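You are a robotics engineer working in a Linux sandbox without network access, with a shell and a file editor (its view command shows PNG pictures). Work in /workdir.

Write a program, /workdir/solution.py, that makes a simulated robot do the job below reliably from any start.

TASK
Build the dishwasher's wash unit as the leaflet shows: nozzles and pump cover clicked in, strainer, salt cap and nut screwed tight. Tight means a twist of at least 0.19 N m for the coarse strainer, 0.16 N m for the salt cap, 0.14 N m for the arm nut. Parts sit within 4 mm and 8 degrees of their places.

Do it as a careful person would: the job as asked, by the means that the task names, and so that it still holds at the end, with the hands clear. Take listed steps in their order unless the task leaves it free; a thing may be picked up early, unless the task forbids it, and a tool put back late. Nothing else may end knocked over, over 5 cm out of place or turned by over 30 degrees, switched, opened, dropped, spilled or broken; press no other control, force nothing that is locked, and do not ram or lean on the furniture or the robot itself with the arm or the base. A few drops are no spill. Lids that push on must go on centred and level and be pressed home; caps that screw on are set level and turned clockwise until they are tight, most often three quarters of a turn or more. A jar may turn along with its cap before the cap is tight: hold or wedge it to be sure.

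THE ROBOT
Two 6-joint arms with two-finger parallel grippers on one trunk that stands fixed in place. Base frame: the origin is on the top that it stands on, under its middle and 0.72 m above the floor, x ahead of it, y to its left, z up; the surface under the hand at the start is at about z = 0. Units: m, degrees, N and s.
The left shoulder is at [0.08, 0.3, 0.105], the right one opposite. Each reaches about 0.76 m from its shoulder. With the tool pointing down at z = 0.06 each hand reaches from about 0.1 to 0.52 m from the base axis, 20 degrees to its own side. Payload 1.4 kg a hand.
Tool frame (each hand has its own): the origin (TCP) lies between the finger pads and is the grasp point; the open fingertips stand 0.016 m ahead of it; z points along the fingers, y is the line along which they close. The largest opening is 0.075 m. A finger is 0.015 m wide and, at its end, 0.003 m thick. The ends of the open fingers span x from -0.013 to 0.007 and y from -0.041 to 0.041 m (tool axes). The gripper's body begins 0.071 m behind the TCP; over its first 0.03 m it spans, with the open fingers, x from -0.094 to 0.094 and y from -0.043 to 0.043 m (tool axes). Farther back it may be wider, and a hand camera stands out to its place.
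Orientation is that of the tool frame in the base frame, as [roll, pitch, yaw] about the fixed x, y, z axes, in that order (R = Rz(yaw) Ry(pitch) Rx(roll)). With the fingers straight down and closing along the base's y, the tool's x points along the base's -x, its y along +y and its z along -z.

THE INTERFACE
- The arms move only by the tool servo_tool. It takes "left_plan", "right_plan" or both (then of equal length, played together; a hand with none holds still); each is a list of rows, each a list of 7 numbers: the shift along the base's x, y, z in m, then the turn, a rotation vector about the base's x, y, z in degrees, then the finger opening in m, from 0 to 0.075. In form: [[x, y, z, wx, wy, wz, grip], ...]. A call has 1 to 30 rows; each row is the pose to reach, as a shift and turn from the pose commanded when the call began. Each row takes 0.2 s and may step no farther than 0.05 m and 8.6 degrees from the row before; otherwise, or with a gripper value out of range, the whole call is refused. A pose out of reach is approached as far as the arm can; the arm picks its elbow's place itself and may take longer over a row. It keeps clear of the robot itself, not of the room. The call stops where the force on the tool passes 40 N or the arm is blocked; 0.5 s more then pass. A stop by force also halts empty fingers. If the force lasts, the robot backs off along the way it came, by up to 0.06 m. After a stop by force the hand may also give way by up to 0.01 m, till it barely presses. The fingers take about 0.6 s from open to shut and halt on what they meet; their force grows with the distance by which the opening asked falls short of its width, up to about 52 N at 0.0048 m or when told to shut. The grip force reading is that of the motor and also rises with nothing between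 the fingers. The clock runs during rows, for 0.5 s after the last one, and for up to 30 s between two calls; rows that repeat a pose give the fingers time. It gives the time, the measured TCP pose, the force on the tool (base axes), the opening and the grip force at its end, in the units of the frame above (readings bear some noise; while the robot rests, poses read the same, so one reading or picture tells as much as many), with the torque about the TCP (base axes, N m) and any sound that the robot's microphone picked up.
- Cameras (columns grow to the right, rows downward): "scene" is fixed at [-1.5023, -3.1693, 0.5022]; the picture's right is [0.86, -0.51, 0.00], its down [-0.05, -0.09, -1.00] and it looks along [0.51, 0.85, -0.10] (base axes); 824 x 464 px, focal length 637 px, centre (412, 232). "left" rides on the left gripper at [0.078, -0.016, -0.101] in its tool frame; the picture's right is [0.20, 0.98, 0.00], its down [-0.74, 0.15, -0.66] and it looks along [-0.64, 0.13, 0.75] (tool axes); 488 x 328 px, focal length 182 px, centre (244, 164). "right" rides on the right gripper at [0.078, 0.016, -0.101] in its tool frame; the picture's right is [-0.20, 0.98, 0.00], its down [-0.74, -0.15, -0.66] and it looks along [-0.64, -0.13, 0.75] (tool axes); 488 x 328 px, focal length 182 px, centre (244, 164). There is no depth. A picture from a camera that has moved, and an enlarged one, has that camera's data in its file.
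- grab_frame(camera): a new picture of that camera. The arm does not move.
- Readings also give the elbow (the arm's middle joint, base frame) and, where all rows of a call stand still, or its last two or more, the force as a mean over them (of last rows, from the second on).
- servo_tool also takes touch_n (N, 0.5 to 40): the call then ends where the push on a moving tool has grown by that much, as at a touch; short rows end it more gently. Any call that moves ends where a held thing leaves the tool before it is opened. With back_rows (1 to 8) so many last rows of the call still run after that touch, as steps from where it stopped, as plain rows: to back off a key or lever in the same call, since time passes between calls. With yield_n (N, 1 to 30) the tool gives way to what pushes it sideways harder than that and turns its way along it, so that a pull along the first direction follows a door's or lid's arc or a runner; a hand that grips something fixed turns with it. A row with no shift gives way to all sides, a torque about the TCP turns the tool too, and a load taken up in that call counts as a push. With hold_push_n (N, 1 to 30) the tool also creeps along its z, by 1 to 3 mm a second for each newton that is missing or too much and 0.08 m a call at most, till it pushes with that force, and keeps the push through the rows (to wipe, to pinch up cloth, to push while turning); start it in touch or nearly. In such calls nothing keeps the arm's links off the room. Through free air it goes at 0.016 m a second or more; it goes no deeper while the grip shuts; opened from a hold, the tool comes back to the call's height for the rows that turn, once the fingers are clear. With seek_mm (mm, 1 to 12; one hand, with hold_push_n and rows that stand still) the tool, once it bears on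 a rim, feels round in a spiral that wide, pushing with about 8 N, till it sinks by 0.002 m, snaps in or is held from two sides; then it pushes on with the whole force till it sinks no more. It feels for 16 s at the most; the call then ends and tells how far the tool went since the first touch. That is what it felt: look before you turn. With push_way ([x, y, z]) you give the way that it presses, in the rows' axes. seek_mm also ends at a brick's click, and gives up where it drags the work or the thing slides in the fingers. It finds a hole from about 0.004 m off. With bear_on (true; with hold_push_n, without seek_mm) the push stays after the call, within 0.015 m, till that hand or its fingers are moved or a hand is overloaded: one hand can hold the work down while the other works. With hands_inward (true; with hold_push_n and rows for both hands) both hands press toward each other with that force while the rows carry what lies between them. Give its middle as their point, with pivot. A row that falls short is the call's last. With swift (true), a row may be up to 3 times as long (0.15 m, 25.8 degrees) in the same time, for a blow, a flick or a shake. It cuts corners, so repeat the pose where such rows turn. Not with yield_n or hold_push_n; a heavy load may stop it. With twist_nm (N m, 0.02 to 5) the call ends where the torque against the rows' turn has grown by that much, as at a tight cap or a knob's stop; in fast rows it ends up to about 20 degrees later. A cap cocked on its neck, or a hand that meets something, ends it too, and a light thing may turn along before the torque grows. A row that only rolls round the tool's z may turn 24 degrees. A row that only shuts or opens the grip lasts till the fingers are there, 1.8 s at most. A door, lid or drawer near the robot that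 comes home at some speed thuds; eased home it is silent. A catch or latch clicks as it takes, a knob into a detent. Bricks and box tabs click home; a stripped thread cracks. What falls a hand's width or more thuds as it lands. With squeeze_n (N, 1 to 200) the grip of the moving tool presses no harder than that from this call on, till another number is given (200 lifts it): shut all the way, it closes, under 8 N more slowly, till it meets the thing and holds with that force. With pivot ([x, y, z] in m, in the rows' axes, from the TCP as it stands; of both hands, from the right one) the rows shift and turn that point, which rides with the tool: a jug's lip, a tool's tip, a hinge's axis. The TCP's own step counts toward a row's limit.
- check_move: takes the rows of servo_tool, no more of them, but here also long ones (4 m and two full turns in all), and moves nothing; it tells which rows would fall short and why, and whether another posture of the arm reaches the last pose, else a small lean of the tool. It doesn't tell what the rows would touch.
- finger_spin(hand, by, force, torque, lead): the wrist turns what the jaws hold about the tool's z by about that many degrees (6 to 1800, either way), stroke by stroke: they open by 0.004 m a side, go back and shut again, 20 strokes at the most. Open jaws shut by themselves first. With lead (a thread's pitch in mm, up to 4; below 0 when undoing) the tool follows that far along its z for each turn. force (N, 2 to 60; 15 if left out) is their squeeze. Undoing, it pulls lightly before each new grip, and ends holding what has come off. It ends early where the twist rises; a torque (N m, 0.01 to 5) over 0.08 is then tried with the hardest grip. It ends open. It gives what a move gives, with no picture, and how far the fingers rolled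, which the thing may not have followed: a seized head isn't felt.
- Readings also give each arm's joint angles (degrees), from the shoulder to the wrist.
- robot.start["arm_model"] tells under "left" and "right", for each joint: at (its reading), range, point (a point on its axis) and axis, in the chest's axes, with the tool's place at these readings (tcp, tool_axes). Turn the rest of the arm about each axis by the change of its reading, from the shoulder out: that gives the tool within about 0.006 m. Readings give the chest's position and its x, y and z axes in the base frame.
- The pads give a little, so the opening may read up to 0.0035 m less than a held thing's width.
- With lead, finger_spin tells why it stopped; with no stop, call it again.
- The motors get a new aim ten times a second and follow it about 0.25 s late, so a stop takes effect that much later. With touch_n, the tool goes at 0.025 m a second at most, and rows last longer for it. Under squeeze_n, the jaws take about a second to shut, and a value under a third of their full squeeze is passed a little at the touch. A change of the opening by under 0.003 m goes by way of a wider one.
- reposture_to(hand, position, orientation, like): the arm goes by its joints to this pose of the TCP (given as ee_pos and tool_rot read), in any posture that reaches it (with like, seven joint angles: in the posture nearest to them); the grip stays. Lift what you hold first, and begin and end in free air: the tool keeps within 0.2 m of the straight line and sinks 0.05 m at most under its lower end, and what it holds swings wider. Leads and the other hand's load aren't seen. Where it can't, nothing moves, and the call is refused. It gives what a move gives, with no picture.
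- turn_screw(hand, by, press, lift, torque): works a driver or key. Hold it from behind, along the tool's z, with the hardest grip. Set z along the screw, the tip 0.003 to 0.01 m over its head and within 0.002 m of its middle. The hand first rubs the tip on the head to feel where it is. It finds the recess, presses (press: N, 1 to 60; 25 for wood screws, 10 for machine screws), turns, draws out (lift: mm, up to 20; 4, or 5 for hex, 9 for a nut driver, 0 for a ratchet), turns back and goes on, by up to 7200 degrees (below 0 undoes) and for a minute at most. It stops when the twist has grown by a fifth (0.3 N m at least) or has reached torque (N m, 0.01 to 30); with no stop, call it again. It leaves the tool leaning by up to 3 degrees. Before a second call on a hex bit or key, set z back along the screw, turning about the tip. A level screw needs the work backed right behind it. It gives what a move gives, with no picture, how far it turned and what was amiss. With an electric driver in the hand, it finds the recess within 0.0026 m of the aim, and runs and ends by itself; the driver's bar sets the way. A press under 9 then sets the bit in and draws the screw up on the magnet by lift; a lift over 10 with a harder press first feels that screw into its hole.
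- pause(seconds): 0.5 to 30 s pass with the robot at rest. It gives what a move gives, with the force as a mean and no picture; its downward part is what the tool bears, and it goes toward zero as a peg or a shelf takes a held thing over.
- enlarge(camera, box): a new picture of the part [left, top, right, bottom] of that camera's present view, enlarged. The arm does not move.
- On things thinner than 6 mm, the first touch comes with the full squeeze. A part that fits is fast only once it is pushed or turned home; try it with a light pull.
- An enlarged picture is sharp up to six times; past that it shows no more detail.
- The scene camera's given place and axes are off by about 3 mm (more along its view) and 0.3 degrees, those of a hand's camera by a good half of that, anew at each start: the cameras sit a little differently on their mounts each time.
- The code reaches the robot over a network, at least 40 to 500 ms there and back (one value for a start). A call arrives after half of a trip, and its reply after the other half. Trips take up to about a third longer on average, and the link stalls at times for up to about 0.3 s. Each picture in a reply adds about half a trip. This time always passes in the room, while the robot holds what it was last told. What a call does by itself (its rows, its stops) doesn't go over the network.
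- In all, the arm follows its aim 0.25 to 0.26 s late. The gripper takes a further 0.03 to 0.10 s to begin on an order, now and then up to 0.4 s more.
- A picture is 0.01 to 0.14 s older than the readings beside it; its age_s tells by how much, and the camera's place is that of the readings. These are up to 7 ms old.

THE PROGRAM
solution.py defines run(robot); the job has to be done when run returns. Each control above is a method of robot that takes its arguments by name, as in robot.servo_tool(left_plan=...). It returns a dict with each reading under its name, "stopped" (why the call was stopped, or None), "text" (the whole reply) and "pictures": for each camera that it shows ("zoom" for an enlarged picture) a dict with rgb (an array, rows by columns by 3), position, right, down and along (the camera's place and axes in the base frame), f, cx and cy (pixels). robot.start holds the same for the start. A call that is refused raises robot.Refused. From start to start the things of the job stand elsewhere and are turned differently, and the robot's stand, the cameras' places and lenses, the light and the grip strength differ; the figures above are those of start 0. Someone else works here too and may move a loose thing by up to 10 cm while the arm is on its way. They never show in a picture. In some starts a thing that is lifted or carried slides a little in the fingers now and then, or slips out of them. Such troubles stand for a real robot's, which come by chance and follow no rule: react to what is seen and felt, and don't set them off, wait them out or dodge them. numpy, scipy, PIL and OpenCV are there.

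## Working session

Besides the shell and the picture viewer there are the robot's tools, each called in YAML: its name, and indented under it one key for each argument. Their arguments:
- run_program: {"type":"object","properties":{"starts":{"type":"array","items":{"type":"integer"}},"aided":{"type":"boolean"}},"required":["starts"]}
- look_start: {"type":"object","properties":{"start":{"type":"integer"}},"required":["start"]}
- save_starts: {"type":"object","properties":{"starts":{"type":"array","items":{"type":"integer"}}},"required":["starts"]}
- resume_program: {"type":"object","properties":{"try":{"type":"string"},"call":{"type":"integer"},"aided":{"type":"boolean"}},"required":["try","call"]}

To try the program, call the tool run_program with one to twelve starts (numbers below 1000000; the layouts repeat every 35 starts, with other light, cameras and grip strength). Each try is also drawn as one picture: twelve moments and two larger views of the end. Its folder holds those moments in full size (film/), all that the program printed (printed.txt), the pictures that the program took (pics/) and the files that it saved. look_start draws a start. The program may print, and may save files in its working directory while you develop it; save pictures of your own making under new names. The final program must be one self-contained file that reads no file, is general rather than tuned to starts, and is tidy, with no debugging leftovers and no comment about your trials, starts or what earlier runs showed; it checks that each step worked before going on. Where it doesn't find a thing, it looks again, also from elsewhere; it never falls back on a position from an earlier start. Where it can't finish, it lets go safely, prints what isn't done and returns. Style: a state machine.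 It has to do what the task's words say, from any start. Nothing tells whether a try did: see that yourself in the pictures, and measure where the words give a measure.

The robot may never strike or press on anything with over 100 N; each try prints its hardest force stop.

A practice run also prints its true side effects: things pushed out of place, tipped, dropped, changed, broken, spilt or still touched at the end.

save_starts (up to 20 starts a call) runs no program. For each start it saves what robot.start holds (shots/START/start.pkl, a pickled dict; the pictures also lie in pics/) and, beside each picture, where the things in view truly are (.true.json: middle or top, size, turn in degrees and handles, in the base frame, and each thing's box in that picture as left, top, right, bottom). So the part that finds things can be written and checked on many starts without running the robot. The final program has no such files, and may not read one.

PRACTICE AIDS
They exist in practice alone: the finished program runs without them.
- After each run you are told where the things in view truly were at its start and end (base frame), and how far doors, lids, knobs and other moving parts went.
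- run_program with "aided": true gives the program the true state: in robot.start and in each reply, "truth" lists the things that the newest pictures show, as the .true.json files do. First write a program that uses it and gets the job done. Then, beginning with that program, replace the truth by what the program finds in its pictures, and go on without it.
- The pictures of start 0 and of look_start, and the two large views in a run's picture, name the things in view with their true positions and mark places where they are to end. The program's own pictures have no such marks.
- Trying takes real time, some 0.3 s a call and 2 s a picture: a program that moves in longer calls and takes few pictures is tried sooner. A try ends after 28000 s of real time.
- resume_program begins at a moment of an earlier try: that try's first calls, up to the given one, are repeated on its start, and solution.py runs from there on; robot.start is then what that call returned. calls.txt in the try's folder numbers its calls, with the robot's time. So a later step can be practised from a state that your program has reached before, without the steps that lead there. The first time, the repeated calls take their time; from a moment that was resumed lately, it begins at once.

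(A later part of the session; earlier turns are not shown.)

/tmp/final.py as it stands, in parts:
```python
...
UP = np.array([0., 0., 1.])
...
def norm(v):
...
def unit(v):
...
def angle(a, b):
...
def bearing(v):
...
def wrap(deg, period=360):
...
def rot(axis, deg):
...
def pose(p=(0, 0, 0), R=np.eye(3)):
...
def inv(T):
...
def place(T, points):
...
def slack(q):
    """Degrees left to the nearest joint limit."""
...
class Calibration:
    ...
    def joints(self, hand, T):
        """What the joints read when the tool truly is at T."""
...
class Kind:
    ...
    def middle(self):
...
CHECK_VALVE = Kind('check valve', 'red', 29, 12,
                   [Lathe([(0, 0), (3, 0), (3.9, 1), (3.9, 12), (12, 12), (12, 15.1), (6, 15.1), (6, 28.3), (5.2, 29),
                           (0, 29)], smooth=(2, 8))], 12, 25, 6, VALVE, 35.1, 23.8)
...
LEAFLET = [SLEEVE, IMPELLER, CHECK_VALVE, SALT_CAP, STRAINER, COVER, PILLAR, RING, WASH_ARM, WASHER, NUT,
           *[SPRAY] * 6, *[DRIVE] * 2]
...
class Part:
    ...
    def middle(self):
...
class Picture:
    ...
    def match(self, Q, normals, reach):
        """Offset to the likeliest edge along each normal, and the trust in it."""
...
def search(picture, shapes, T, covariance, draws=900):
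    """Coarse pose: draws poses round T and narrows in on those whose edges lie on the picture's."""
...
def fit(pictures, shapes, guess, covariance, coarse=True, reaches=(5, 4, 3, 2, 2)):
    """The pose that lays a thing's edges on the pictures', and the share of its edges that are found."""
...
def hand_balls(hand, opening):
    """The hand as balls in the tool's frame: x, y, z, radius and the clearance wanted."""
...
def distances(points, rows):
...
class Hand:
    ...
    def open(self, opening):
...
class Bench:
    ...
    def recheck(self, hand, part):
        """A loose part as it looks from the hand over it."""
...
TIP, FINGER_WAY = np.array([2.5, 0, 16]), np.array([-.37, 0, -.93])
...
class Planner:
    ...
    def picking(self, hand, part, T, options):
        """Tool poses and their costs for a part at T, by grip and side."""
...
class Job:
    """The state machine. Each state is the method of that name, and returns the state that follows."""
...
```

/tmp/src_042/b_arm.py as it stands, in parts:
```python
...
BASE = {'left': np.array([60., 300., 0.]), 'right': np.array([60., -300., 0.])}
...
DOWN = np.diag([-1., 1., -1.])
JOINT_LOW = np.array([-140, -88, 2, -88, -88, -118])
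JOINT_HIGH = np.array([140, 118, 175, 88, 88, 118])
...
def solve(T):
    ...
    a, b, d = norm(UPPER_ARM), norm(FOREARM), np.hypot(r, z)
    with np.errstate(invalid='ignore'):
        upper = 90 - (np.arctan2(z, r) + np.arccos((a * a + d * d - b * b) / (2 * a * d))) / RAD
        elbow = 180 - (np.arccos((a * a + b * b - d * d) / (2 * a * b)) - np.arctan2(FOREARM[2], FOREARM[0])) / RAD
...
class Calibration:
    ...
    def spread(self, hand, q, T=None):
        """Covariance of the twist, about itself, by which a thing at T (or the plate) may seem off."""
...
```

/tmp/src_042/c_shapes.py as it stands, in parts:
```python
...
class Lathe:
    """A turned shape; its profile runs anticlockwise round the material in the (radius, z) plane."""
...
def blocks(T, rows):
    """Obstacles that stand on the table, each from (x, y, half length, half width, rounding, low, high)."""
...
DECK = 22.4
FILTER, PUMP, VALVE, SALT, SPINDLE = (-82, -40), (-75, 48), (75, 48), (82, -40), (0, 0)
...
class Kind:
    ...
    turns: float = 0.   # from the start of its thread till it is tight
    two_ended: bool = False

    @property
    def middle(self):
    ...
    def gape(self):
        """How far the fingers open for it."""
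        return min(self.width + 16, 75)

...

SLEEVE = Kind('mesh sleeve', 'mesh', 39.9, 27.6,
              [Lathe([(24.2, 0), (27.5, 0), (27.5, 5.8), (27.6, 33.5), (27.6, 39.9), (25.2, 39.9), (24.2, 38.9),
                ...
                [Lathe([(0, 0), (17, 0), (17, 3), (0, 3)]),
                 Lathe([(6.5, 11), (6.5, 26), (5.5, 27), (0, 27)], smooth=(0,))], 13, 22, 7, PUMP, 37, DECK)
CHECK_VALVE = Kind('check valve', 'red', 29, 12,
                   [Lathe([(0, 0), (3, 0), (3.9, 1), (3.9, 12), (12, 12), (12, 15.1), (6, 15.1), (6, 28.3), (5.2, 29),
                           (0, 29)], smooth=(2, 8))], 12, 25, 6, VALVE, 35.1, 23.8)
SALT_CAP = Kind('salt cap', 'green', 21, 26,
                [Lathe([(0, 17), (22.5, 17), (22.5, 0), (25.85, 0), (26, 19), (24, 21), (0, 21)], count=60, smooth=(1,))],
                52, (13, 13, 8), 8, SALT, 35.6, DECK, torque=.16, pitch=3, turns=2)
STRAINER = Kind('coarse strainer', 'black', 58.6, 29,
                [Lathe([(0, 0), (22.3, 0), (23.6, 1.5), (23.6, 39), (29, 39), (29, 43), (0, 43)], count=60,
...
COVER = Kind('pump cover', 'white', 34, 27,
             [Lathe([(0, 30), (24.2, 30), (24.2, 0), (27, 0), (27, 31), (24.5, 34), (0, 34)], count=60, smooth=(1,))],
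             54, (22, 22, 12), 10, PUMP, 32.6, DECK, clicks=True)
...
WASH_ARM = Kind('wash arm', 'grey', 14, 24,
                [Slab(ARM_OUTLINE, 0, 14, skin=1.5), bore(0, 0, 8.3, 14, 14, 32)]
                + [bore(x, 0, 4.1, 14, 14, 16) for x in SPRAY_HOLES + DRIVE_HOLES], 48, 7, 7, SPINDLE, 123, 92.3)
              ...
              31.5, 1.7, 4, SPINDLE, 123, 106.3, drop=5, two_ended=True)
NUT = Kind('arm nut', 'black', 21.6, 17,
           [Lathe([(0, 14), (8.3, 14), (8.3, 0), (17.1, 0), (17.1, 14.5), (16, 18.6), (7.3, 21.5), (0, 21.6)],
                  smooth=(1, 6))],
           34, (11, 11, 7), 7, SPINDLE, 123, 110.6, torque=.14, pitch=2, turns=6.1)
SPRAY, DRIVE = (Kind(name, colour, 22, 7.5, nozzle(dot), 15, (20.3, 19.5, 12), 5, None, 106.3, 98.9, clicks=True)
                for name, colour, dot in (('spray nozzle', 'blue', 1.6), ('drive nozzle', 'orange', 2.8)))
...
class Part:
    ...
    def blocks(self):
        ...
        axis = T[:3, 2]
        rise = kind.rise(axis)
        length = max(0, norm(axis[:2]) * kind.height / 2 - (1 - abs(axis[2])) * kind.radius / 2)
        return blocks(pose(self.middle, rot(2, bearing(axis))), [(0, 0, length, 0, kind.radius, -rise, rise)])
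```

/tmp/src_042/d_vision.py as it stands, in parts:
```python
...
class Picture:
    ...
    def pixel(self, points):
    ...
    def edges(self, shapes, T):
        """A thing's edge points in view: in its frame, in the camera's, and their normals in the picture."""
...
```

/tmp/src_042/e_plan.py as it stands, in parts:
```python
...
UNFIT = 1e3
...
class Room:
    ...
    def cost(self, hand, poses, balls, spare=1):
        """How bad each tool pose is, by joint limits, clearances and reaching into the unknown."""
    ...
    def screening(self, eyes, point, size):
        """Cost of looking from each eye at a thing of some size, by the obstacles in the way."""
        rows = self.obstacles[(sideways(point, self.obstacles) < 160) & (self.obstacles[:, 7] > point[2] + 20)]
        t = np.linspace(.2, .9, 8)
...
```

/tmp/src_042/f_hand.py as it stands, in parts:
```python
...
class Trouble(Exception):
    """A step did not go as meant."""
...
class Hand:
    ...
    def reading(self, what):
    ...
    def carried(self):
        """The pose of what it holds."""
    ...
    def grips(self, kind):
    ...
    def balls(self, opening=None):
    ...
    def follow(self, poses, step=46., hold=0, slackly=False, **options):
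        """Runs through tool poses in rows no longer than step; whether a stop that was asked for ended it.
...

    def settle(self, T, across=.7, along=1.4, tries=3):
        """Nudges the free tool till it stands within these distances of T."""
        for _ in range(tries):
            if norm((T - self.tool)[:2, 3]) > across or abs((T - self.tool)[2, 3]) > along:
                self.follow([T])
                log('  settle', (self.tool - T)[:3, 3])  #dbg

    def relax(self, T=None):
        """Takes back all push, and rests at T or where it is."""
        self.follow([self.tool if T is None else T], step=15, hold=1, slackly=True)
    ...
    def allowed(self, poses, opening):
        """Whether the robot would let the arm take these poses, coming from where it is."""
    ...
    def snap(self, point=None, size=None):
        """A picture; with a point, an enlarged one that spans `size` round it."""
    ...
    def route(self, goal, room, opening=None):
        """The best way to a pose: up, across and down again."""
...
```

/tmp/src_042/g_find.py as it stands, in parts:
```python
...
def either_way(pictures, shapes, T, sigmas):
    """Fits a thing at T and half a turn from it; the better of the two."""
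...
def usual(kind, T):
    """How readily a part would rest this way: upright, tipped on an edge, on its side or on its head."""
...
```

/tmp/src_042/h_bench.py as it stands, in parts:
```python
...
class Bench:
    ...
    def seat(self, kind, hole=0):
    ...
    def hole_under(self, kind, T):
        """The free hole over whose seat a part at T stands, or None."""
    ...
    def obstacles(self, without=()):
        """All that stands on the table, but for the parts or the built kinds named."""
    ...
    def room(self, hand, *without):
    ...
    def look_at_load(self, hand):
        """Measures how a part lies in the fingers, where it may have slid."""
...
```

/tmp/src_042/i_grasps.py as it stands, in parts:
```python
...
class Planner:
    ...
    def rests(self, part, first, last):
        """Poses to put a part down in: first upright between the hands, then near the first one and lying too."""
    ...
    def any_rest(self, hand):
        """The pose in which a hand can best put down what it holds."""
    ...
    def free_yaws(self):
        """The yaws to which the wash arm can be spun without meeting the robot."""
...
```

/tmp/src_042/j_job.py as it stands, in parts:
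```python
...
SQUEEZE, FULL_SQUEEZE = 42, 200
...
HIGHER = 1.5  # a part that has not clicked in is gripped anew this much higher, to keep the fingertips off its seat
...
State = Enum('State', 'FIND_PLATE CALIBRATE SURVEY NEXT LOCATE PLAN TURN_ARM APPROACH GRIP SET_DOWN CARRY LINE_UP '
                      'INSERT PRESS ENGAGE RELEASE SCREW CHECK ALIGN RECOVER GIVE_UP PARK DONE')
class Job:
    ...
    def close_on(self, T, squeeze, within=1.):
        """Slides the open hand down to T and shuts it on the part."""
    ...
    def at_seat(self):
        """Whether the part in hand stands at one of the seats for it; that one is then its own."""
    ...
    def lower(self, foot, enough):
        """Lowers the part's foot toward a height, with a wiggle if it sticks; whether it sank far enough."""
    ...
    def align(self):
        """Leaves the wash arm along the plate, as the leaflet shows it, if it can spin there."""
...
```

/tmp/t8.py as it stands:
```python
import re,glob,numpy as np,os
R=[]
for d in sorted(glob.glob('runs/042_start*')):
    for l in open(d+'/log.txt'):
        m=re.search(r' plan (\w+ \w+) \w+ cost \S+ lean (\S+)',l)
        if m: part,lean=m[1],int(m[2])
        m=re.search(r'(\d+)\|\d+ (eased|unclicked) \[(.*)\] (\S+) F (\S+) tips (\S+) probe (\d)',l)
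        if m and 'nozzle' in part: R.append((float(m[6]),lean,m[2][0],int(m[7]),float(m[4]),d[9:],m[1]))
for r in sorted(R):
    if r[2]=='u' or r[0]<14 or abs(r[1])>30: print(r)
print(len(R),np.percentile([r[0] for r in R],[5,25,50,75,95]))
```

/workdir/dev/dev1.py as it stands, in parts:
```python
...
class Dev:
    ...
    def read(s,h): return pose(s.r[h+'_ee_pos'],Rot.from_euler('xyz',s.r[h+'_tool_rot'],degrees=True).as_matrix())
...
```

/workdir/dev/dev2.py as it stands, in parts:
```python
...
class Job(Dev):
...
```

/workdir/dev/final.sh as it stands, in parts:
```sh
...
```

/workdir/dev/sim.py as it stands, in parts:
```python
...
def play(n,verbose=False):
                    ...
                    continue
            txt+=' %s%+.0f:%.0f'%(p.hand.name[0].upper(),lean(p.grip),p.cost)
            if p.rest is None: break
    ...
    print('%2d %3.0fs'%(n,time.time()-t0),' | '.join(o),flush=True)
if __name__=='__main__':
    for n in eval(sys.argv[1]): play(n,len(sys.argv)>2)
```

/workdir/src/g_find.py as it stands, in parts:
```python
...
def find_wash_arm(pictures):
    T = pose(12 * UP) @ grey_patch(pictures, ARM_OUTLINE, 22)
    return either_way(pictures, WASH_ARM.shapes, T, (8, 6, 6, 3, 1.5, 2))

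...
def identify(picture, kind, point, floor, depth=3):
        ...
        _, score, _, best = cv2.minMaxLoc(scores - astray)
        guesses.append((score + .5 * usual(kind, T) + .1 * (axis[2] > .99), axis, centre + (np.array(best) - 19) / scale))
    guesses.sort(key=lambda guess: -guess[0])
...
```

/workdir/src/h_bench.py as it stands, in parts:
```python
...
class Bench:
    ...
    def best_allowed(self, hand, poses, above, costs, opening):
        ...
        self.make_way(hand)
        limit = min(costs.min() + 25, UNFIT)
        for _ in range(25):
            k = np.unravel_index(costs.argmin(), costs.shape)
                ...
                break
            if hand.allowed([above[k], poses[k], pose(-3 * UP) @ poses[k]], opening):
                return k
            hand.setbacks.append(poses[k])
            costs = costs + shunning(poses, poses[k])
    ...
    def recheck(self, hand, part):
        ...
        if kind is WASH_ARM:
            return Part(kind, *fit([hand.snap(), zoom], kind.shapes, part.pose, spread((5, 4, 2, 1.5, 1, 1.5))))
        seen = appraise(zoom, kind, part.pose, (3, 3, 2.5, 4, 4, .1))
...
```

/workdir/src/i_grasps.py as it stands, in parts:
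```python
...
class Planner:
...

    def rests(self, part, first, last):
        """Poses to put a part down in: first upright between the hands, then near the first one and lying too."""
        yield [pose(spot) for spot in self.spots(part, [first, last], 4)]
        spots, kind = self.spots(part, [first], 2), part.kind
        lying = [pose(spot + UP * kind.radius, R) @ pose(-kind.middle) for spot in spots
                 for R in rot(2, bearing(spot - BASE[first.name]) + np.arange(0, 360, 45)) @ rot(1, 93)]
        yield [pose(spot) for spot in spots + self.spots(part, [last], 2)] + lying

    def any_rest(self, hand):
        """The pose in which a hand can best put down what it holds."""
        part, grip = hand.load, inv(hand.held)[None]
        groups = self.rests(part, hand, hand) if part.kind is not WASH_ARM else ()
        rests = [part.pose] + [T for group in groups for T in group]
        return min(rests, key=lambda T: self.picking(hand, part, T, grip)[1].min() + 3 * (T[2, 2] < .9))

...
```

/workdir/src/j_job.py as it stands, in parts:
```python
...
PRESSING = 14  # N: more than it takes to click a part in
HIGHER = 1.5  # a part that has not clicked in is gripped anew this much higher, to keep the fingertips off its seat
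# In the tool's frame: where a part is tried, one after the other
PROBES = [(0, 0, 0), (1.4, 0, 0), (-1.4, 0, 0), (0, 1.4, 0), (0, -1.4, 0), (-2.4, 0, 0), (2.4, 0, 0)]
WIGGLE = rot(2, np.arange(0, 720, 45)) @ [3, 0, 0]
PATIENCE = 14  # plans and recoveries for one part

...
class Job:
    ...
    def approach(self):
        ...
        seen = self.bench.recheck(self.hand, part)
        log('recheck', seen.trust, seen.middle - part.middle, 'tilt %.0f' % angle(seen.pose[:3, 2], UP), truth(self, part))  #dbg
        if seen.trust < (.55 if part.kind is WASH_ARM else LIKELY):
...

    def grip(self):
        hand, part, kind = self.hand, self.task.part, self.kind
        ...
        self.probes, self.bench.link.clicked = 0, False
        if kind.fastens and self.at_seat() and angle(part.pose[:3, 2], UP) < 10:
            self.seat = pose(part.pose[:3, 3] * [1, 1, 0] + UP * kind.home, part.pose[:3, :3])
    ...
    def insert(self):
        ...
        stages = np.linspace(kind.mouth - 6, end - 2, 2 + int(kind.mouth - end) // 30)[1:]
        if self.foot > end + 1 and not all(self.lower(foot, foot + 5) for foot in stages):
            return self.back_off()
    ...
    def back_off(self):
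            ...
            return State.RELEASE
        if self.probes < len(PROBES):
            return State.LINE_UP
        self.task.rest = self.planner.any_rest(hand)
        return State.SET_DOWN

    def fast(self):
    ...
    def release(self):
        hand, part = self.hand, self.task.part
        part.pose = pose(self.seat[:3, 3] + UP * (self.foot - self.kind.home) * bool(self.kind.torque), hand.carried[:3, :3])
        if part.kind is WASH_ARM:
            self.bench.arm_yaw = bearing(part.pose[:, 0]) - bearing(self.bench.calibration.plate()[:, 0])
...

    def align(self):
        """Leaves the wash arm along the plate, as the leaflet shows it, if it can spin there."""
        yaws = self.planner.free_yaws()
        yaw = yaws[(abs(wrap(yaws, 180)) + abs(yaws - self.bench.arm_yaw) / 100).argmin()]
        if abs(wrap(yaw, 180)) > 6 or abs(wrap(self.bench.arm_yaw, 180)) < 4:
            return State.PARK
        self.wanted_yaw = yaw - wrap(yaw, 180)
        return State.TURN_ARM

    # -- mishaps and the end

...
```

```bash
cd /workdir && export OMP_NUM_THREADS=1 && grep " travel " runs/042_*/log.txt | awk '$5>25' | sed 's/runs.042_start//; s/.log.txt//; s/travel//' | awk '{printf "%s %s %s; ", $1,substr($2,1,1),$4}'; echo; cat > /tmp/t9.py <<'E'
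import re,glob,numpy as np,collections
R=collections.defaultdict(list);P=collections.Counter()
for d in sorted(glob.glob('runs/04[02]_start*')):
    st='';part=''
    for l in open(d+'/log.txt'):
        if '== ' in l: st=l.split()[-1]
        m=re.search(r' plan (\w+ \w+) \w+ cost \S+ lean (\S+)',l)
        if m: part,lean=m[1],int(m[2])
        m=re.match(r'(\d+)\|(\d+) held (\S+) (\S+) \[(.*)\]',l)
        if m and st=='GRIP': R['nozzle' if 'nozzle' in part else part].append(np.array(m[5].split(),float))
        m=re.search(r'BACK OFF (\w+ \w+) (\d)',l)
        if m: P[m[1].split()[1],m[2]]+=1
for k,v in R.items():
    v=np.array(v);print(k,len(v),'z',np.percentile(v[:,2],[0,5,25,50,75,95,100]).round(1),'x',np.percentile(v[:,0],[0,50,100]).round(1))
print(sorted(P.items()))
E
python /tmp/t9.py
```

```text
1:0|0 l 176.9; 1:1|3 r 94.2; 1:290|491 l 32.5; 12:0|0 l 164.2; 12:1|2 r 80.0; 12:358|491 r 32.1; 15:0|0 l 201.3; 15:1|2 r 98.7; 15:283|406 l 32.1; 18:0|0 l 111.1; 18:1|2 r 73.5; 18:280|399 l 32.0; 19:0|0 l 183.7; 19:1|3 r 105.3; 19:309|514 l 32.2; 2:0|0 l 161.5; 2:1|3 r 106.2; 2:290|416 l 32.1; 2:371|508 r 391.6; 2:488|679 r 520.9; 2:514|709 r 366.1; 2:613|854 r 326.3; 2:734|1004 r 532.9; 22:0|0 l 171.6; 22:1|3 r 87.8; 22:308|441 l 32.2; 23:0|0 l 172.7; 23:1|3 r 88.6; 23:267|446 l 32.1; 29:0|0 l 173.5; 29:1|3 r 86.8; 29:278|456 l 32.1; 3:0|0 l 171.3; 3:1|3 r 94.2; 3:323|499 l 32.3; 32:0|0 l 175.1; 32:1|3 r 92.6; 6:0|0 l 175.8; 6:1|2 r 93.6; 6:268|422 l 32.3; 
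mesh sleeve 20 z [-0.3 -0.3  0.   0.2  0.4  0.8  1.2] x [-1.6  0.   1.6]
pump impeller 20 z [-0.5 -0.4 -0.1  0.1  0.4  2.5  4.7] x [-1.5 -0.   2.3]
check valve 23 z [-4.1 -2.5 -0.7  0.2  0.7  1.1  2.5] x [-3.   0.2  2.7]
salt cap 19 z [0.1 0.2 0.2 0.3 0.7 0.9 1.2] x [-0.8 -0.1  1.5]
coarse strainer 19 z [-0.3  0.2  0.8  1.3  1.8  2.7  3.3] x [-3.   0.1  1.6]
pump cover 19 z [-0.1  0.1  0.2  0.8  1.   1.5  2. ] x [-0.9 -0.3  1.3]
arm pillar 19 z [-1.7 -1.2 -0.1  0.3  0.5  1.1  1.1] x [-1.1  0.2  0.9]
bearing ring 19 z [-0.2 -0.   0.1  0.3  0.6  0.7  0.8] x [-0.6  0.1  1.3]
wash arm 22 z [-0.6 -0.3 -0.1  0.2  0.6  1.2  1.3] x [-2.2 -0.1  1.7]
thrust washer 20 z [-0.7 -0.   0.4  0.7  0.7  0.9  0.9] x [-2.5 -0.2  1. ]
arm nut 17 z [0.  0.1 0.6 0.7 0.9 1.7 1.8] x [-4.   0.5  1.9]
nozzle 175 z [-6.9 -1.1 -0.2  0.3  0.8  2.6  6.2] x [-4.3  0.3  3.2]
[(('arm', '1'), 3), (('arm', '2'), 3), (('arm', '3'), 3), (('arm', '4'), 3), (('arm', '5'), 3), (('arm', '6'), 3), (('arm', '7'), 3), (('cap', '1'), 2), (('cap', '2'), 2), (('cap', '3'), 1), (('cover', '1'), 1), (('impeller', '1'), 1), (('impeller', '2'), 1), (('nozzle', '1'), 40), (('nozzle', '2'), 12), (('nozzle', '3'), 6), (('nozzle', '4'), 4), (('nozzle', '5'), 3), (('nozzle', '6'), 3), (('nozzle', '7'), 1), (('sleeve', '1'), 3), (('valve', '1'), 2), (('valve', '2'), 1), (('valve', '3'), 1), (('valve', '4'), 1), (('valve', '5'), 1), (('valve', '6'), 1), (('valve', '7'), 1), (('washer', '1'), 2), (('washer', '2'), 2), (('washer', '3'), 2), (('washer', '4'), 2), (('washer', '5'), 2), (('washer', '6'), 2), (('washer', '7'), 2)]
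```

```bash
cd /workdir && export OMP_NUM_THREADS=1 && cat > /tmp/t10.py <<'E'
exec(open('dev/off.py').read())
import os
R=[]
for d in sorted(glob.glob('runs/042_start*')):
    S=pickle.load(open(d+'/states.pkl','rb'))
    for (a,s0),(b,s) in zip(S,S[1:]):
        if a=='GRIP' and b in('CARRY','SET_DOWN'):
            h=s['hands'][s['hand']];n=s['loose'][h['load']][0]
            if 'nozzle' not in n: continue
            g=s['task'][-1];tip=place(inv(h['held']),TIP);nom=place(g,TIP);tilt=angle(s0['loose'][h['load']][1][:3,2],UP)
            R.append((lean(g),tilt,nom[2],tip[2]-nom[2],(tip-nom)@g[:3,2],(tip-nom)@g[:3,0]))
R=np.array(R)
for name,m in (('upright',(R[:,1]<10)),('lying',R[:,1]>=10)):
    print(name,m.sum(),'dz',np.percentile(R[m,3],[0,5,10,25,50,75,90,95,100]).round(1),'along',np.percentile(R[m,4],[0,5,25,50,75,95,100]).round(1))
print(np.unique(R[R[:,1]<10][:,[0,2]].round(1),axis=0,return_counts=True))
E
python /tmp/t10.py; python - <<'E'
import re
exec(open('/tmp/t8.py').read().split('for r in sorted(R)')[0])
print([ (r[0],r[1],r[2],r[3]) for r in sorted(R) if r[0]<13.4])
E
```

```text
upright 63 dz [-5.1 -3.9 -3.5 -2.3 -1.6 -0.8 -0.1  0.5  2. ] along [-2.1 -0.6  0.6  1.3  2.4  4.   4.3]
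lying 37 dz [-4.  -1.7 -1.3 -0.8  0.   1.   1.4  1.9  2.3] along [-3.4 -3.3 -1.1 -0.1  0.7  1.4  2.6]
(array([[-15. ,  16.3],
       [-10. ,  16. ],
       [  5. ,  15.5],
       [ 10. ,  15.4],
       [ 15. ,  15.3],
       [ 20. ,  15.3],
       [ 25. ,  15.6],
       [ 30. ,  16. ],
       [ 35. ,  16.4]]), array([ 7,  1,  3, 22, 15,  8,  2,  2,  3]))
[(10.3, -15, 'u', 1), (10.5, -15, 'u', 2), (10.5, -15, 'u', 5), (10.5, -15, 'u', 6), (10.7, -15, 'u', 3), (10.8, -15, 'u', 0), (10.8, -15, 'u', 4), (10.9, 10, 'e', 1), (11.1, 10, 'e', 1), (11.1, 10, 'u', 0), (11.2, 10, 'u', 0), (11.2, 30, 'e', 0), (11.3, 15, 'e', 0), (11.3, 15, 'e', 0), (11.9, 15, 'e', 0), (12.3, 10, 'e', 0), (12.4, 20, 'e', 1), (12.5, 15, 'e', 0), (12.5, 20, 'u', 0), (12.7, 10, 'e', 0), (12.7, 10, 'e', 0), (12.8, 10, 'e', 0), (13.0, 15, 'e', 0), (13.2, 5, 'e', 0), (13.3, 10, 'e', 0), (13.3, 10, 'e', 0)]
```

```bash
cd /workdir && export OMP_NUM_THREADS=1 && python /tmp/t7.py | cut -c1-420
```

```text
040_start0 19 
040_start1 20 303 cover35 [-2.1, 0.1, 1.4, -0.2, -0.4, 0.0] | 655 OUT spray105 | 678 spray105 [-1.1, -0.2, -2.6, 2.0, 4.8, 0.0]
040_start16 23 683 spray112 [-2.5, 0.2, -4.5, 2.1, 5.0, 0.0] | 825 drive-135 [2.2, 0.3, -0.8, 0.5, 1.8, 0.0]
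040_start19 30 780 spray120 [-0.8, 0.2, -2.0, 1.1, 3.1, 0.0]
040_start2 9 343 ring20 [-0.6, 0.1, -2.2, 0.2, -0.6, 0.0] | 383 arm40 [1.8, -0.8, 2.7, 0.3, 11.2, 0.3] | 544 OUT arm40
040_start24 19 
040_start34 19 
040_start7 20 
042_start1 22 799 OUT drive10
042_start12 20 
042_start15 21 
042_start18 20 232 strainer25 [-1.8, 0.0, 1.7, 0.2, -0.7, -0.0]
042_start19 24 397 arm20 [0.4, -0.1, -4.6, 0.2, -0.1, -0.2] | 849 OUT spray10 | 874 spray98 [-1.7, 0.7, -1.4, -1.1, 2.3, 0.0]
042_start2 14 396 arm-30 [-0.7, 0.2, -0.9, -0.5, -4.8, -1.2] | 660 arm-35 [0.2, 1.1, -2.5, -0.6, -0.5, 1.0] | 736 OUT arm-35
042_start22 21 
042_start23 18 351 arm15 [-1.5, -0.1, -0.1, -0.4, -0.3, -0.0] | 426 nut40 [1.3, 0.4, -0.8, 0.0, 0.8, -0.0]
042_start29 20 
042_start3 22 
042_start32 5 
042_start6 21 220 strainer30 [-1.6, -0.2, 0.6, -0.2, 0.2, 0.0] | 581 washer-20 [-0.4, 0.0, -3.0, -0.1, 0.0, 0.0] | 772 OUT spray15 | 948 spray68 [-3.4, 0.3, -0.9, -0.5, -7.7, 0.0] | 968 OUT spray-45
```

```bash
cd /workdir && export OMP_NUM_THREADS=1 && cat > /tmp/t11.py <<'E'
exec(open('dev/off.py').read())
for run,c in (('040_start1',655),('042_start1',799),('042_start19',849),('042_start6',772),('042_start6',968),('040_start16',683),('040_start1',678),('042_start6',948)):
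    S=pickle.load(open('runs/'+run+'/states.pkl','rb'))
    n,s=[x for x in S if x[1]['calls']<c][-1]
    h=s['hands'][s['hand']]
    print(run,c,n,None if h['held'] is None else place(inv(h['held']),TIP).round(1),'lean %.0f'%lean(s['task'][-1]))
E
python /tmp/t11.py; W=170 dev/lg 042_start6 758 776; W=170 dev/lg 042_start6 962 970
```

```text
040_start1 655 SET_DOWN [ 8.9 -2.3 18.1] lean 105
042_start1 799 CARRY [-1.1 -0.2 12.6] lean 10
042_start19 849 CARRY [-2.8  0.1 13.3] lean 10
042_start6 772 CARRY [-0.3 -0.1 14.2] lean 15
042_start6 968 CARRY [-5.6 -0.4 20.1] lean -45
040_start16 683 SET_DOWN [ 4.9  0.3 12.7] lean 112
040_start1 678 SET_DOWN [ 8.2 -0.6 16.6] lean 105
042_start6 948 SET_DOWN [-0.6 -0.1 15.7] lean 68
759|1177 seat 0.93 [-1.2  1.1  0.2] yaw 2.8
760|1177 check spray nozzle 0.80 [ 0.7  1.3 -1.3] tilt 1.5 TRUE [164.  80. 109.] y-149 t1
760|1177 plan spray nozzle right cost 0.7 lean 15 hole -48 rest None at [ 415.5 -310.1   19.2]
763|1186 recheck 0.69 [ 3.3  4.  -4.2] tilt 0 TRUE [ 421. -308.   19.] y124 t0
767|1191 close [ 0.6  0.1 -0.7] F 0.90
768|1192 shut 13.50 41.40
770|1194 held 0.84 0.84 [ 0.7  0.   0.1  0.6  1.1 -0. ]
771|1194 carry cost 0.7 heading 67.50 75.00
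772|1197  # servo_tool stopped in row 8 (right hand): the held thing left the tool; the commanded pose is now the measured one 
773|1199 TROUBLE CARRY the spray nozzle slipped out
775|1202  # servo_tool  right hand out of reach, approached as far as the arm can: row 3 (row 3: joint 4 at its end (1 is at the shoulder); short by 0.009 m and 0.0 degre
775|1202   strain right [ 2.8 -0.2  8. ] 0.31 F [-1.1 -0.9 -1.1]
776|1204 arrived off [-2.4  0.9 -7.3] [0.6, -1.0, -0.2]
963|1574 close [0.3 0.5 0.9] F 0.70
964|1576 shut 13.40 42.30
966|1577 held 0.64 0.64 [ 2.6  0.4 -1.1  0.1 -0.8  0.1]
967|1577 carry cost 8.2 heading 75.00 15.00
968|1581  # servo_tool stopped in row 9 (left hand): the held thing left the tool; the commanded pose is now the measured one heard: thud, thud
969|1582 TROUBLE CARRY the spray nozzle slipped out
```

```bash
cd /workdir && export OMP_NUM_THREADS=1 && cat > /tmp/e1.py <<'E'
exec(open('/workdir/dev/ed.py').read())
# profiles
cut('c_shapes.py',"CHECK_VALVE = Kind(","STRAINER = Kind(","""CHECK_VALVE = Kind('check valve', 'red', 29, 12,
                   [Lathe([(0, 0), (3, 0), (4, 1), (4, 11), (12, 11), (12, 14), (11, 15), (6, 15), (6, 28), (5, 29),
                           (0, 29)], smooth=(2, 6, 9))], 12, 25, 6, VALVE, 35.1, 24.1, lies=54)
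SALT_CAP = Kind('salt cap', 'green', 21, 26,
                [Lathe([(0, 17), (22.5, 17), (22.5, 0), (25.85, 0), (26, 19), (24, 21), (0, 21)], count=60,
                       smooth=(1,))], 52, (13, 13, 8), 8, SALT, 35.6, DECK, torque=.16, pitch=3, turns=2)
""")
sub('c_shapes.py',"""                 Lathe([(6.5, 11), (6.5, 26), (5.5, 27), (0, 27)], smooth=(0,))], 13, 22, 7, PUMP, 37, DECK)""",
"""                 Lathe([(6.5, 11), (6.5, 26), (5.5, 27), (0, 27)], smooth=(0,))], 13, 22, 7, PUMP, 37, DECK, lies=114)""")
sub('c_shapes.py',"(27, 31), (24.5, 34), (0, 34)]","(27, 31), (24, 34), (0, 34)]")
sub('c_shapes.py',"""(8.3, 0), (17.1, 0), (17.1, 14.5), (16, 18.6), (7.3, 21.5), (0, 21.6)],""","""(8.3, 0), (16.85, 0), (17, 14.3), (15.9, 18.3), (7.6, 22), (0, 22)],""")
sub('c_shapes.py',"NUT = Kind('arm nut', 'black', 21.6,","NUT = Kind('arm nut', 'black', 22,")
sub('c_shapes.py',"(20.3, 19.5, 12)","(19.8, 17.3, 12)")
sub('c_shapes.py',"""    two_ended: bool = False
""","""    two_ended: bool = False
    lies: float = 90.   # its tilt when it has fallen over
""")
cut('c_shapes.py',"        return min(self.width + 16, 75)","SLEEVE = Kind(",'''        return min(self.width + 16, 1.75 * self.width, 75)

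    def rise(self, axis):
        """The height of its middle over its lowest point when its axis points this way."""
        outline = np.vstack([shape.profile for shape in self.shapes if isinstance(shape, Lathe)] + [(0, self.height)])
        return ((outline - [0, self.height / 2]) @ [norm(axis[:2]), -axis[2]]).max()


''')
sub('c_shapes.py',"""        rise = kind.rise(axis)
""","")
sub('c_shapes.py',"""        return blocks(pose(self.middle, rot(2, bearing(axis))), [(0, 0, length, 0, kind.radius, -rise, rise)])""",
"""        row = 0, 0, length, 0, kind.radius, -kind.rise(axis), kind.rise(-axis)
        return blocks(pose(self.middle, rot(2, bearing(axis))), [row])""")
cut('i_grasps.py',"    def rests(self","    def any_rest",'''    def rests(self, part, first, last):
        """Poses to put a part down in: upright between the hands; near the first one, also lying; as it lies now."""
        yield [pose(spot) for spot in self.spots(part, [first, last], 4)]
        spots, kind, tilt = self.spots(part, [first], 2), part.kind, angle(part.pose[:3, 2], UP)

        def lying(tilt, step):
            return [pose(spot + UP * kind.rise(R[:, 2]), R) @ pose(-kind.middle) for spot in spots
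                    for R in rot(2, bearing(spot - BASE[first.name]) + np.arange(0, 360, step)) @ rot(1, tilt)]

        yield [pose(spot) for spot in spots + self.spots(part, [last], 2)] + lying(kind.lies, 45)
        if tilt > kind.lies + 15:
            yield lying(tilt, 45 if tilt < 165 else 360)

''')
sub('g_find.py',"""        guesses.append((score + .5 * usual(kind, T) + .1 * (axis[2] > .99), axis, centre + (np.array(best) - 19) / scale))""",
"""        score += .5 * usual(kind, T) + .1 * (axis[2] > .99)
        guesses.append((score, axis, centre + (np.array(best) - 19) / scale))""")
# wash arm level
sub('g_find.py',"""    return either_way(pictures, WASH_ARM.shapes, T, (8, 6, 6, 3, 1.5, 2))""","""    return either_way(pictures, WASH_ARM.shapes, T, (8, 6, 6, .1, 1, 2))""")
sub('h_bench.py',"""            return Part(kind, *fit([hand.snap(), zoom], kind.shapes, part.pose, spread((5, 4, 2, 1.5, 1, 1.5))))""",
"""            level = pose(part.pose[:3, 3], rot(2, bearing(part.pose[:, 0])))
            return Part(kind, *fit([hand.snap(), zoom], kind.shapes, level, spread((5, 4, 2, .2, 1, 1.5))))""")
# stretch
sub('b_arm.py',"JOINT_LOW = np.array([-140, -88, 2, -88, -88, -118])","JOINT_LOW = np.array([-140, -88, 26, -88, -88, -118])")
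sub('b_arm.py',"""    with np.errstate(invalid='ignore'):
        upper""","""    d = np.where(d < a + b + 1, np.minimum(d, a + b - 1e-3), d)
    with np.errstate(invalid='ignore'):
        upper""")
sub('e_plan.py',"(self.obstacles[:, 7] > point[2] + 20)","(self.obstacles[:, 7] > point[2] + 5)")
# route check
sub('h_bench.py',"""        limit = min(costs.min() + 25, UNFIT)
""","""        limit, room = min(costs.min() + 25, UNFIT), self.room(hand)
        leaving = room.cost(hand.name, hand.tool, hand.balls(), -10)
""")
sub('h_bench.py',"""            if hand.allowed([above[k], poses[k], pose(-3 * UP) @ poses[k]], opening):
                return k
""","""            passable = hand.route(above[k], room)[0] < 60 + 2 * (leaving + costs[k])
            if not passable: log('impassable', hand.route(above[k], room)[0], leaving, costs[k])  #dbg
            if passable and hand.allowed([above[k], poses[k], pose(-3 * UP) @ poses[k]], opening):
                return k
""")
# settle guard
cut('f_hand.py',"    def settle(self","    def relax",'''    def settle(self, T, across=.7, along=1.4, tries=3):
        """Nudges the free tool till it stands within these distances of T, or is plainly held up."""
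        for _ in range(tries):
            way, strain = (T - self.tool)[:3, 3], (self.ordered - self.read_pose)[:3, 3]
            if (norm(way[:2]) > across or abs(way[2]) > along) and strain @ unit(way) < 9:
                self.follow([T])
                log('  settle', (self.tool - T)[:3, 3], 'strain %.1f' % (strain @ unit(way)))  #dbg

''')
sub('j_job.py',"PATIENCE = 14","PATIENCE = 24")
sub('j_job.py',"HIGHER = 1.5","HIGHER = 2")
sub('j_job.py',"""        if self.foot > end + 1 and not all(self.lower(foot, foot + 5) for foot in stages):""",
"""        short = 5 + (0 if kind.torque else kind.drop + 2 * self.probes)  # a loose fit may slide the rest of the way
        if self.foot > end + 1 and not all(self.lower(foot, foot + short) for foot in stages):""")
sub('j_job.py',"""        part.pose = pose(self.seat[:3, 3] + UP * (self.foot - self.kind.home) * bool(self.kind.torque), hand.carried[:3, :3])
""","""        rise = self.foot - part.kind.home if part.kind.torque else 0
        part.pose = pose(self.seat[:3, 3] + UP * rise, hand.carried[:3, :3])
""")
cut('j_job.py',"# In the tool's frame: where","WIGGLE","""# In the tool's frame: where a part is tried, one after the other, and after every three from a new heading
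PROBES = [(0, 0, 0), (1.4, 0, 0), (-1.4, 0, 0), (0, 0, 0), (0, 1.4, 0), (0, -1.4, 0), (-2, 0, 0), (2, 0, 0)]
""")
sub('j_job.py',"""        if self.probes < len(PROBES):
            return State.LINE_UP
        self.task.rest = self.planner.any_rest(hand)
        return State.SET_DOWN
""","""        if self.probes >= len(PROBES):
            self.task.rest = self.planner.any_rest(hand)
            return State.SET_DOWN
        if self.probes % 3:
            return State.LINE_UP
        hand.setbacks.append(hand.tool)
        return State.CARRY
""")
cut('j_job.py',"    def grip(self):","        if kind.fastens and self.at_seat()",'''    def well_held(self):
        """Whether a small part lies deep enough in the fingers, and still stands out of them enough to go home."""
        grip = self.task.grip
        found = self.bench.look_at_load(self.hand)
        off = place(inv(self.hand.held), TIP) - place(grip, TIP)
        log('grip off', found, off[2], off @ grip[:3, 2])  #dbg
        return found < .5 or -3.3 < off[2] < 2.2 and off @ grip[:3, 2] > -2.2

    def grip(self):
        hand, part, kind = self.hand, self.task.part, self.kind
        seated = self.bench.hole_under(kind, part.pose) is not None
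        for more in 2, 1, 0:
            T = part.pose @ self.task.grip
            self.close_on(pose(UP * HIGHER * (seated and kind.clicks)) @ T, SQUEEZE)
            log('shut', hand.opening, hand.reading('finger_force'))  #dbg
            if not hand.grips(kind):
                raise Trouble(f'the fingers missed the {kind.name}')
            hand.load, hand.held = part, pose((inv(hand.tool) @ T)[:3, 3] * [1, 0, 1]) @ inv(self.task.grip)
            if not more or seated or kind.width > 20 or self.well_held():
                break
            part.pose = pose(place(hand.carried, kind.middle) - part.middle) @ part.pose
            hand.open(kind.gape)
        self.probes, self.bench.link.clicked = 0, False
''')
cut('j_job.py',"    def align(self):","    # -- mishaps",'''    def align(self):
        """Leaves the wash arm along the plate, as the leaflet shows it, as nearly as it can spin there."""
        yaws, now = self.planner.free_yaws(), self.bench.arm_yaw
        yaws = np.arange(yaws[0], yaws[-1] + 1)
        self.wanted_yaw = yaws[(abs(wrap(yaws, 180)) + abs(yaws - now) / 100).argmin()]
        return State.TURN_ARM if abs(wrap(now, 180)) > abs(wrap(self.wanted_yaw, 180)) + 4 else State.PARK

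''')
E
python /tmp/e1.py && dev/final.sh /tmp/f.py && grep -h "settle" runs/042_start1/log.txt | wc -l; (python dev/sim.py "range(0,35,2)" > /tmp/simA.txt 2>&1 & python dev/sim.py "range(1,35,2)" > /tmp/simB.txt 2>&1; wait); sort -n /tmp/simA.txt /tmp/simB.txt | cut -c1-330
```

```text
2399 /tmp/f.py
62
Still running in the background as job /tmp/bash_jobs.1000/ad94fc30df87 (pid 15038).
```

```bash
cd /workdir; cat /tmp/bash_jobs.1000/ad94fc30df87/rc 2>/dev/null; pgrep -af sim.py; sort -n /tmp/simA.txt /tmp/simB.txt | cut -c1-330
```

```text
 0  64s sp turn+52(l0) R+15:1 | align-52>0(l0)
 1 116s sp R+90:21 turn+90(r1) L+68:14 R-40:9 | align-90>0(r1)
 2  44s 
 3 124s sp R+112:17 L-45:10 | sp R-40:17 L+15:1 | sp L-90:21 L-45:10 | dr turn+75(l0) R-15:1 | align+60>0(r1)
 4  74s dr R-98:15 R-45:10
 5  42s 
 6  82s pill L+135:10 L-40:2 | sp R+68:21 L-45:10
 7  36s 
 8  48s 
 9  44s 
10  67s dr turn-75(l0) R-20:1 | align+75>0(l0)
11  67s dr turn+37(l0) R+15:1 | align-37>0(l0)
12  83s sp R-50:17
13  43s 
14  78s sp turn+112(l0) R+25:1 | dr L+50:10 L+15:1 | align+67>0(l1)
15  98s dr R+90:17 R-45:11 | align+22>0(l0)
16 165s sp R+68:18 R-45:10 | dr R+142:49 R+90:16 L-45:11 | align+22>0(l0)
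17 101s sp R+128:17 L-45:10 | dr turn+82(l0) R-15:1 | align-82>0(l0)
18  84s sp R-112:43 R-45:10
19 107s dr R+142:50 R+68:17 R-45:10 | align-7>7(r0)
21  50s 
```

```bash
cd /workdir; pgrep -af sim.py | wc -l; sort -n /tmp/simA.txt /tmp/simB.txt | cut -c1-330 | awk '$1>=20'
```

```text
1
20  59s sp turn-37(r0) R+15:1 | align+37>0(r0)
21  50s 
22 163s sp turn+52(l0) R-90:15 R-45:10 | dr R-112:16 R-45:10 | align-52>0(l0)
23 103s sp turn+30(l0) L-172:53 L+90:19 L-45:14 | align-30>0(l0)
24 107s pill R+120:9 R-45:2 | sp R+50:69 R+15:1 | dr R+50:507 R+15:1
25  95s sp R-90:16 R-45:10
26  77s dr turn+75(l0) R+20:1 | align-75>0(l0)
27  55s 
28  45s align+15>0(r0)
29  91s sp R-68:20 R-45:10
30  48s 
31  86s sp R+82:15 L-45:10
33  43s 
```

```bash
cd /workdir && export OMP_NUM_THREADS=1 && sort -n /tmp/simA.txt /tmp/simB.txt | cut -c1-330 | awk '$1>=32'; cat > /tmp/t12.py <<'E'
import sys
sys.argv=sys.argv[:1]+sys.argv[1:]
src=open('dev/sim.py').read().split("if __name__")[0]
src=src.replace("            txt+=' %s%+.0f:%.0f'","            if p.cost>24: detail(b,pl,p)\n            txt+=' %s%+.0f:%.0f'")
exec(src)
def detail(b,pl,p):
    part=p.part;poses,costs=pl.picking(p.hand,part,part.pose,p.grips)
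    g,s=np.unravel_index((costs+p.onward[:,None]).argmin(),costs.shape);T=poses[g,s]
    balls=hand_balls(p.hand.name,part.kind.gape);room=b.room(p.hand,part)
    D=distances(place(T,balls[:,:3]),room.obstacles)-balls[:,3:4]
    o=np.argsort(D.min(0))[:3]
    print('  ',part.kind.name,part.middle.round(),'tilt %.0f'%angle(part.pose[:3,2],UP),'pick %.1f min %.1f onward %.1f'%(costs[g,s],costs.min(),p.onward[g]),'tool tilt %.0f'%angle(T[:3,2],-UP),'slack %.0f'%slack(b.calibration.joints(p.hand.name,T)),[(room.obstacles[k,[0,1,3,4,5,7]].round().tolist(),round(float(D[:,k].min()),1)) for k in o],'rest',None if p.rest is None else (p.rest[:3,3].round(),round(angle(p.rest[:3,2],UP))),flush=True)
LEAFLET_ALL=LEAFLET
for n in eval(sys.argv[1]): play(n)
E
(python /tmp/t12.py "[16,18]" > /tmp/a.txt 2>&1 & python /tmp/t12.py "[23,19]" > /tmp/b.txt 2>&1; wait); cat /tmp/a.txt /tmp/b.txt | cut -c1-400
```

```text
33  43s 
   drive nozzle [ 220. -273.   11.] tilt 180 pick 5.1 min 0.1 onward 44.0 tool tilt 38 slack 32 [([380.0, -335.0, 95.0, 125.0, 0.0, 8.0], 18.4), ([60.0, -300.0, 42.0, 106.0, 0.0, 36.0], 32.0), ([292.0, -23.0, 110.0, 63.0, 25.0, 22.0], 34.6)] rest (array([107., -90.,   8.]), 90)
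16 215s sp R+68:18 R-45:10 | dr R+142:49 R+90:16 L-45:11 | align+22>0(l0)
   spray nozzle [ 323. -490.    8.] tilt 90 pick 27.9 min 23.7 onward 14.9 tool tilt 24 slack 10 [([302.0, -484.0, 0.0, 0.0, 8.0, 22.0], -2.9), ([315.0, -335.0, 80.0, 42.0, 0.0, 20.0], 8.1), ([380.0, -335.0, 95.0, 125.0, 0.0, 8.0], 14.7)] rest (array([ 255., -182.,    8.]), 90)
18  81s sp R-112:43 R-45:10
   spray nozzle [285.  26.  11.] tilt 180 pick 0.4 min 0.4 onward 52.9 tool tilt 8 slack 36 [([375.0, -83.0, 95.0, 125.0, 0.0, 8.0], 3.5), ([310.0, -79.0, 80.0, 42.0, 0.0, 20.0], 8.1), ([310.0, 186.0, 110.0, 63.0, 25.0, 22.0], 15.8)] rest (array([180., 588.,  22.]), 180)
23 160s sp turn+30(l0) L-172:53 L+90:19 L-45:14 | align-30>0(l0)
   drive nozzle [ 473. -309.   11.] tilt 180 pick 5.3 min 0.1 onward 45.1 tool tilt 38 slack 13 [([380.0, -435.0, 95.0, 125.0, 0.0, 8.0], 17.7), ([509.0, -118.0, 63.0, 30.0, 0.0, 12.0], 23.4), ([400.0, -435.0, 75.0, 12.0, 0.0, 16.0], 62.9)] rest (array([ 302., -269.,    8.]), 90)
19 117s dr R+142:50 R+68:17 R-45:10 | align-7>7(r0)
```

```bash
cd /workdir && export OMP_NUM_THREADS=1 && sort -n /tmp/simA.txt /tmp/simB.txt | cut -c1-330 | awk '$1>=32'; tail -3 /tmp/simA.txt | cut -c1-200; grep -n "plan \|TROUBLE\|BACK\|recheck\|set down" runs/042_start32/log.txt | sed -n 5,40p | cut -c1-150
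```

```text
32 124s pill L-50:23 | sp turn+37(r1) R-90:15 R-45:10 | dr R-50:14 | align-15>0(l0)
33  43s 
34 189s sp R+135:36 L-90:15 R-45:10 | align-7>0(r0)
30  48s 
32 124s pill L-50:23 | sp turn+37(r1) R-90:15 R-45:10 | dr R-50:14 | align-15>0(l0)
34 189s sp R+135:36 L-90:15 R-45:10 | align-7>0(r0)
96:127|231 plan check valve right cost 0.4 lean 25 hole 0 rest None at [353.  106.7  14.9]
98:130|240 recheck 0.00 [0.4 1.2 0.5] tilt 0 TRUE [351. 106.  15.] y138 t0 old
99:130|240 TROUBLE the check valve is not where it was 0.00
106:138|253 plan check valve left cost 10.0 lean 120 hole 0 rest [373.5 282.4  20.8] at [297.4  95.   16. ]
108:142|278 recheck 0.50 [-2.   4.5 -4.9] tilt 113 TRUE [293.  99.  11.] y58 t113
117:155|297 set down [ 0.5  0.1 -1.3] F 4.80
120:158|301 plan check valve right cost 5.6 lean -45 hole 0 rest None at [372.4 267.7  19.1]
122:162|316 recheck 0.46 [-2.3 -2.2 -0. ] tilt 114 TRUE [369. 264.  19.] y-39 t113
125:162|316 plan check valve left cost 10.8 lean -105 hole 0 rest [381.1 256.8  20.8] at [370.1 265.4  19.1]
127:166|336 recheck 0.36 [ 1.1  0.4 -3. ] tilt 115 TRUE [369. 264.  19.] y-39 t113
138:172|344 TROUBLE GRIP the fingers missed the check valve
142:175|348 plan check valve left cost 14.9 lean 112 hole 0 rest [308.9 298.5  20.8] at [371.3 265.8  16.1]
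144:179|370 recheck 0.42 [-1.5 -3.4  2.2] tilt 111 TRUE [366. 262.  19.] y-36 t113
153:192|386 set down [ 0.8 -0.7 -1.1] F 6.00
156:195|390 plan check valve right cost 8.9 lean -45 hole 0 rest None at [308.8 283.4  19.1]
158:199|404 recheck 0.42 [-2.7 -4.2 -0.1] tilt 112 TRUE [305. 280.  19.] y-35 t113
161:199|404 plan check valve left cost 10.0 lean 98 hole 0 rest [373.5 282.4  20.8] at [306.1 279.3  19. ]
163:203|423 recheck 0.37 [ 1.7 -0.5 -5. ] tilt 109 TRUE [305. 280.  19.] y-35 t113
172:208|430 TROUBLE GRIP the fingers met something on their way down
176:209|432 plan check valve left cost 14.3 lean -120 hole 0 rest [373.5 282.4  20.8] at [307.8 278.8  14. ]
178:212|447 recheck 0.45 [-0.5  2.5  2.4] tilt 113 TRUE [305. 280.  19.] y-35 t113
184:217|454 TROUBLE GRIP the fingers missed the check valve
188:220|458 plan check valve left cost 14.3 lean 128 hole 0 rest [373.5 282.4  20.8] at [307.3 281.3  16.4]
190:223|474 recheck 0.45 [ 0.2 -2.1  1.7] tilt 113 TRUE [304. 280.  19.] y-35 t113
198:234|488 set down [ 0.8  0.1 -1.2] F 5.90
201:237|492 plan check valve right cost 5.7 lean -45 hole 0 rest None at [372.7 268.5  19.1]
203:241|504 recheck 0.40 [-2.2 -3.5 -0.2] tilt 111 TRUE [370. 265.  19.] y-37 t113
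```

```bash
cd /workdir && export OMP_NUM_THREADS=1 && cat > /tmp/t13.py <<'E'
exec(open('dev/off.py').read())
run='042_start32'
S=pickle.load(open('runs/'+run+'/states.pkl','rb'))
TR={108:(293,99,11),122:(369,264,19),127:(369,264,19),144:(366,262,19),158:(305,280,19),163:(305,280,19),178:(305,280,19),190:(304,280,19),203:(370,265,19)}
ps=[]
for c,tr in TR.items():
    n,s=[x for x in S if x[1]['calls']<c][-1]
    j=Job(Fake);restore(j,s);p=pic(run,c);p.calibration=j.bench.calibration
    part=j.task.part
    class H:
        def snap(self,*a): return p
    j.bench.cover_nearer=lambda *a:None
    seen=j.bench.recheck(H(),part)
    print(c,n,'%.2f'%seen.trust,(seen.middle-tr).round(1),'tilt %.0f'%angle(seen.pose[:3,2],UP),'was',(part.middle-tr).round(1),'%.0f'%angle(part.pose[:3,2],UP),'sight',unit(seen.middle-p.pose[:3,3]).round(2))
    im=p.rgb.copy()
    P,_=p.edges(CHECK_VALVE.shapes,seen.pose)[:2]
    for u in p.pixel(place(seen.pose,P)): cv2.circle(im,(int(u[0]*16),int(u[1]*16)),12,(0,255,0),-1,cv2.LINE_AA,4)
    ps.append(im)
sheet(ps,3,'a',.8)
E
python /tmp/t13.py; sed -n 1,170p src/d_vision.py | grep -n "def \|class "
```

```text
108 GRIP 0.58 [-104.5 -146.8    6.1] tilt 179 was [-104.1 -145.1    2.1] 0 sight [ 0.29 -0.31 -0.91]
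6:def hand_pieces(opening):
15:class Picture:
18:    def __init__(self, data, hand, opening, calibration):
29:    def relocate(self):
33:    def project(self, Q):
36:    def pixel(self, points):
39:    def ray(self, pixels):
43:    def at_height(self, pixels, z):
47:    def silhouette(self, pieces, canvas=None, corner=0, scale=1):
60:    def cover(self, pieces, margin=3, but=()):
64:    def shows(self, Q, border=3):
70:    def field(self, blur):
78:    def edges(self, shapes, T):
92:    def match(self, Q, normals, reach):
109:def pieces(shapes, T):
113:def spread(sigmas, centre=(0, 0, 0)):
120:def search(picture, shapes, T, covariance, draws=900):
132:    def pixels(z):
147:def fit(pictures, shapes, guess, covariance, coarse=True, reaches=(5, 4, 3, 2, 2)):Traceback (most recent call last):
  File "/tmp/t13.py", line 8, in <module>
    j=Job(Fake);restore(j,s);p=pic(run,c);p.calibration=j.bench.calibration
                               ~~~^^^^^^^
  File "<string>", line 15, in pic
IndexError: list index out of range
```

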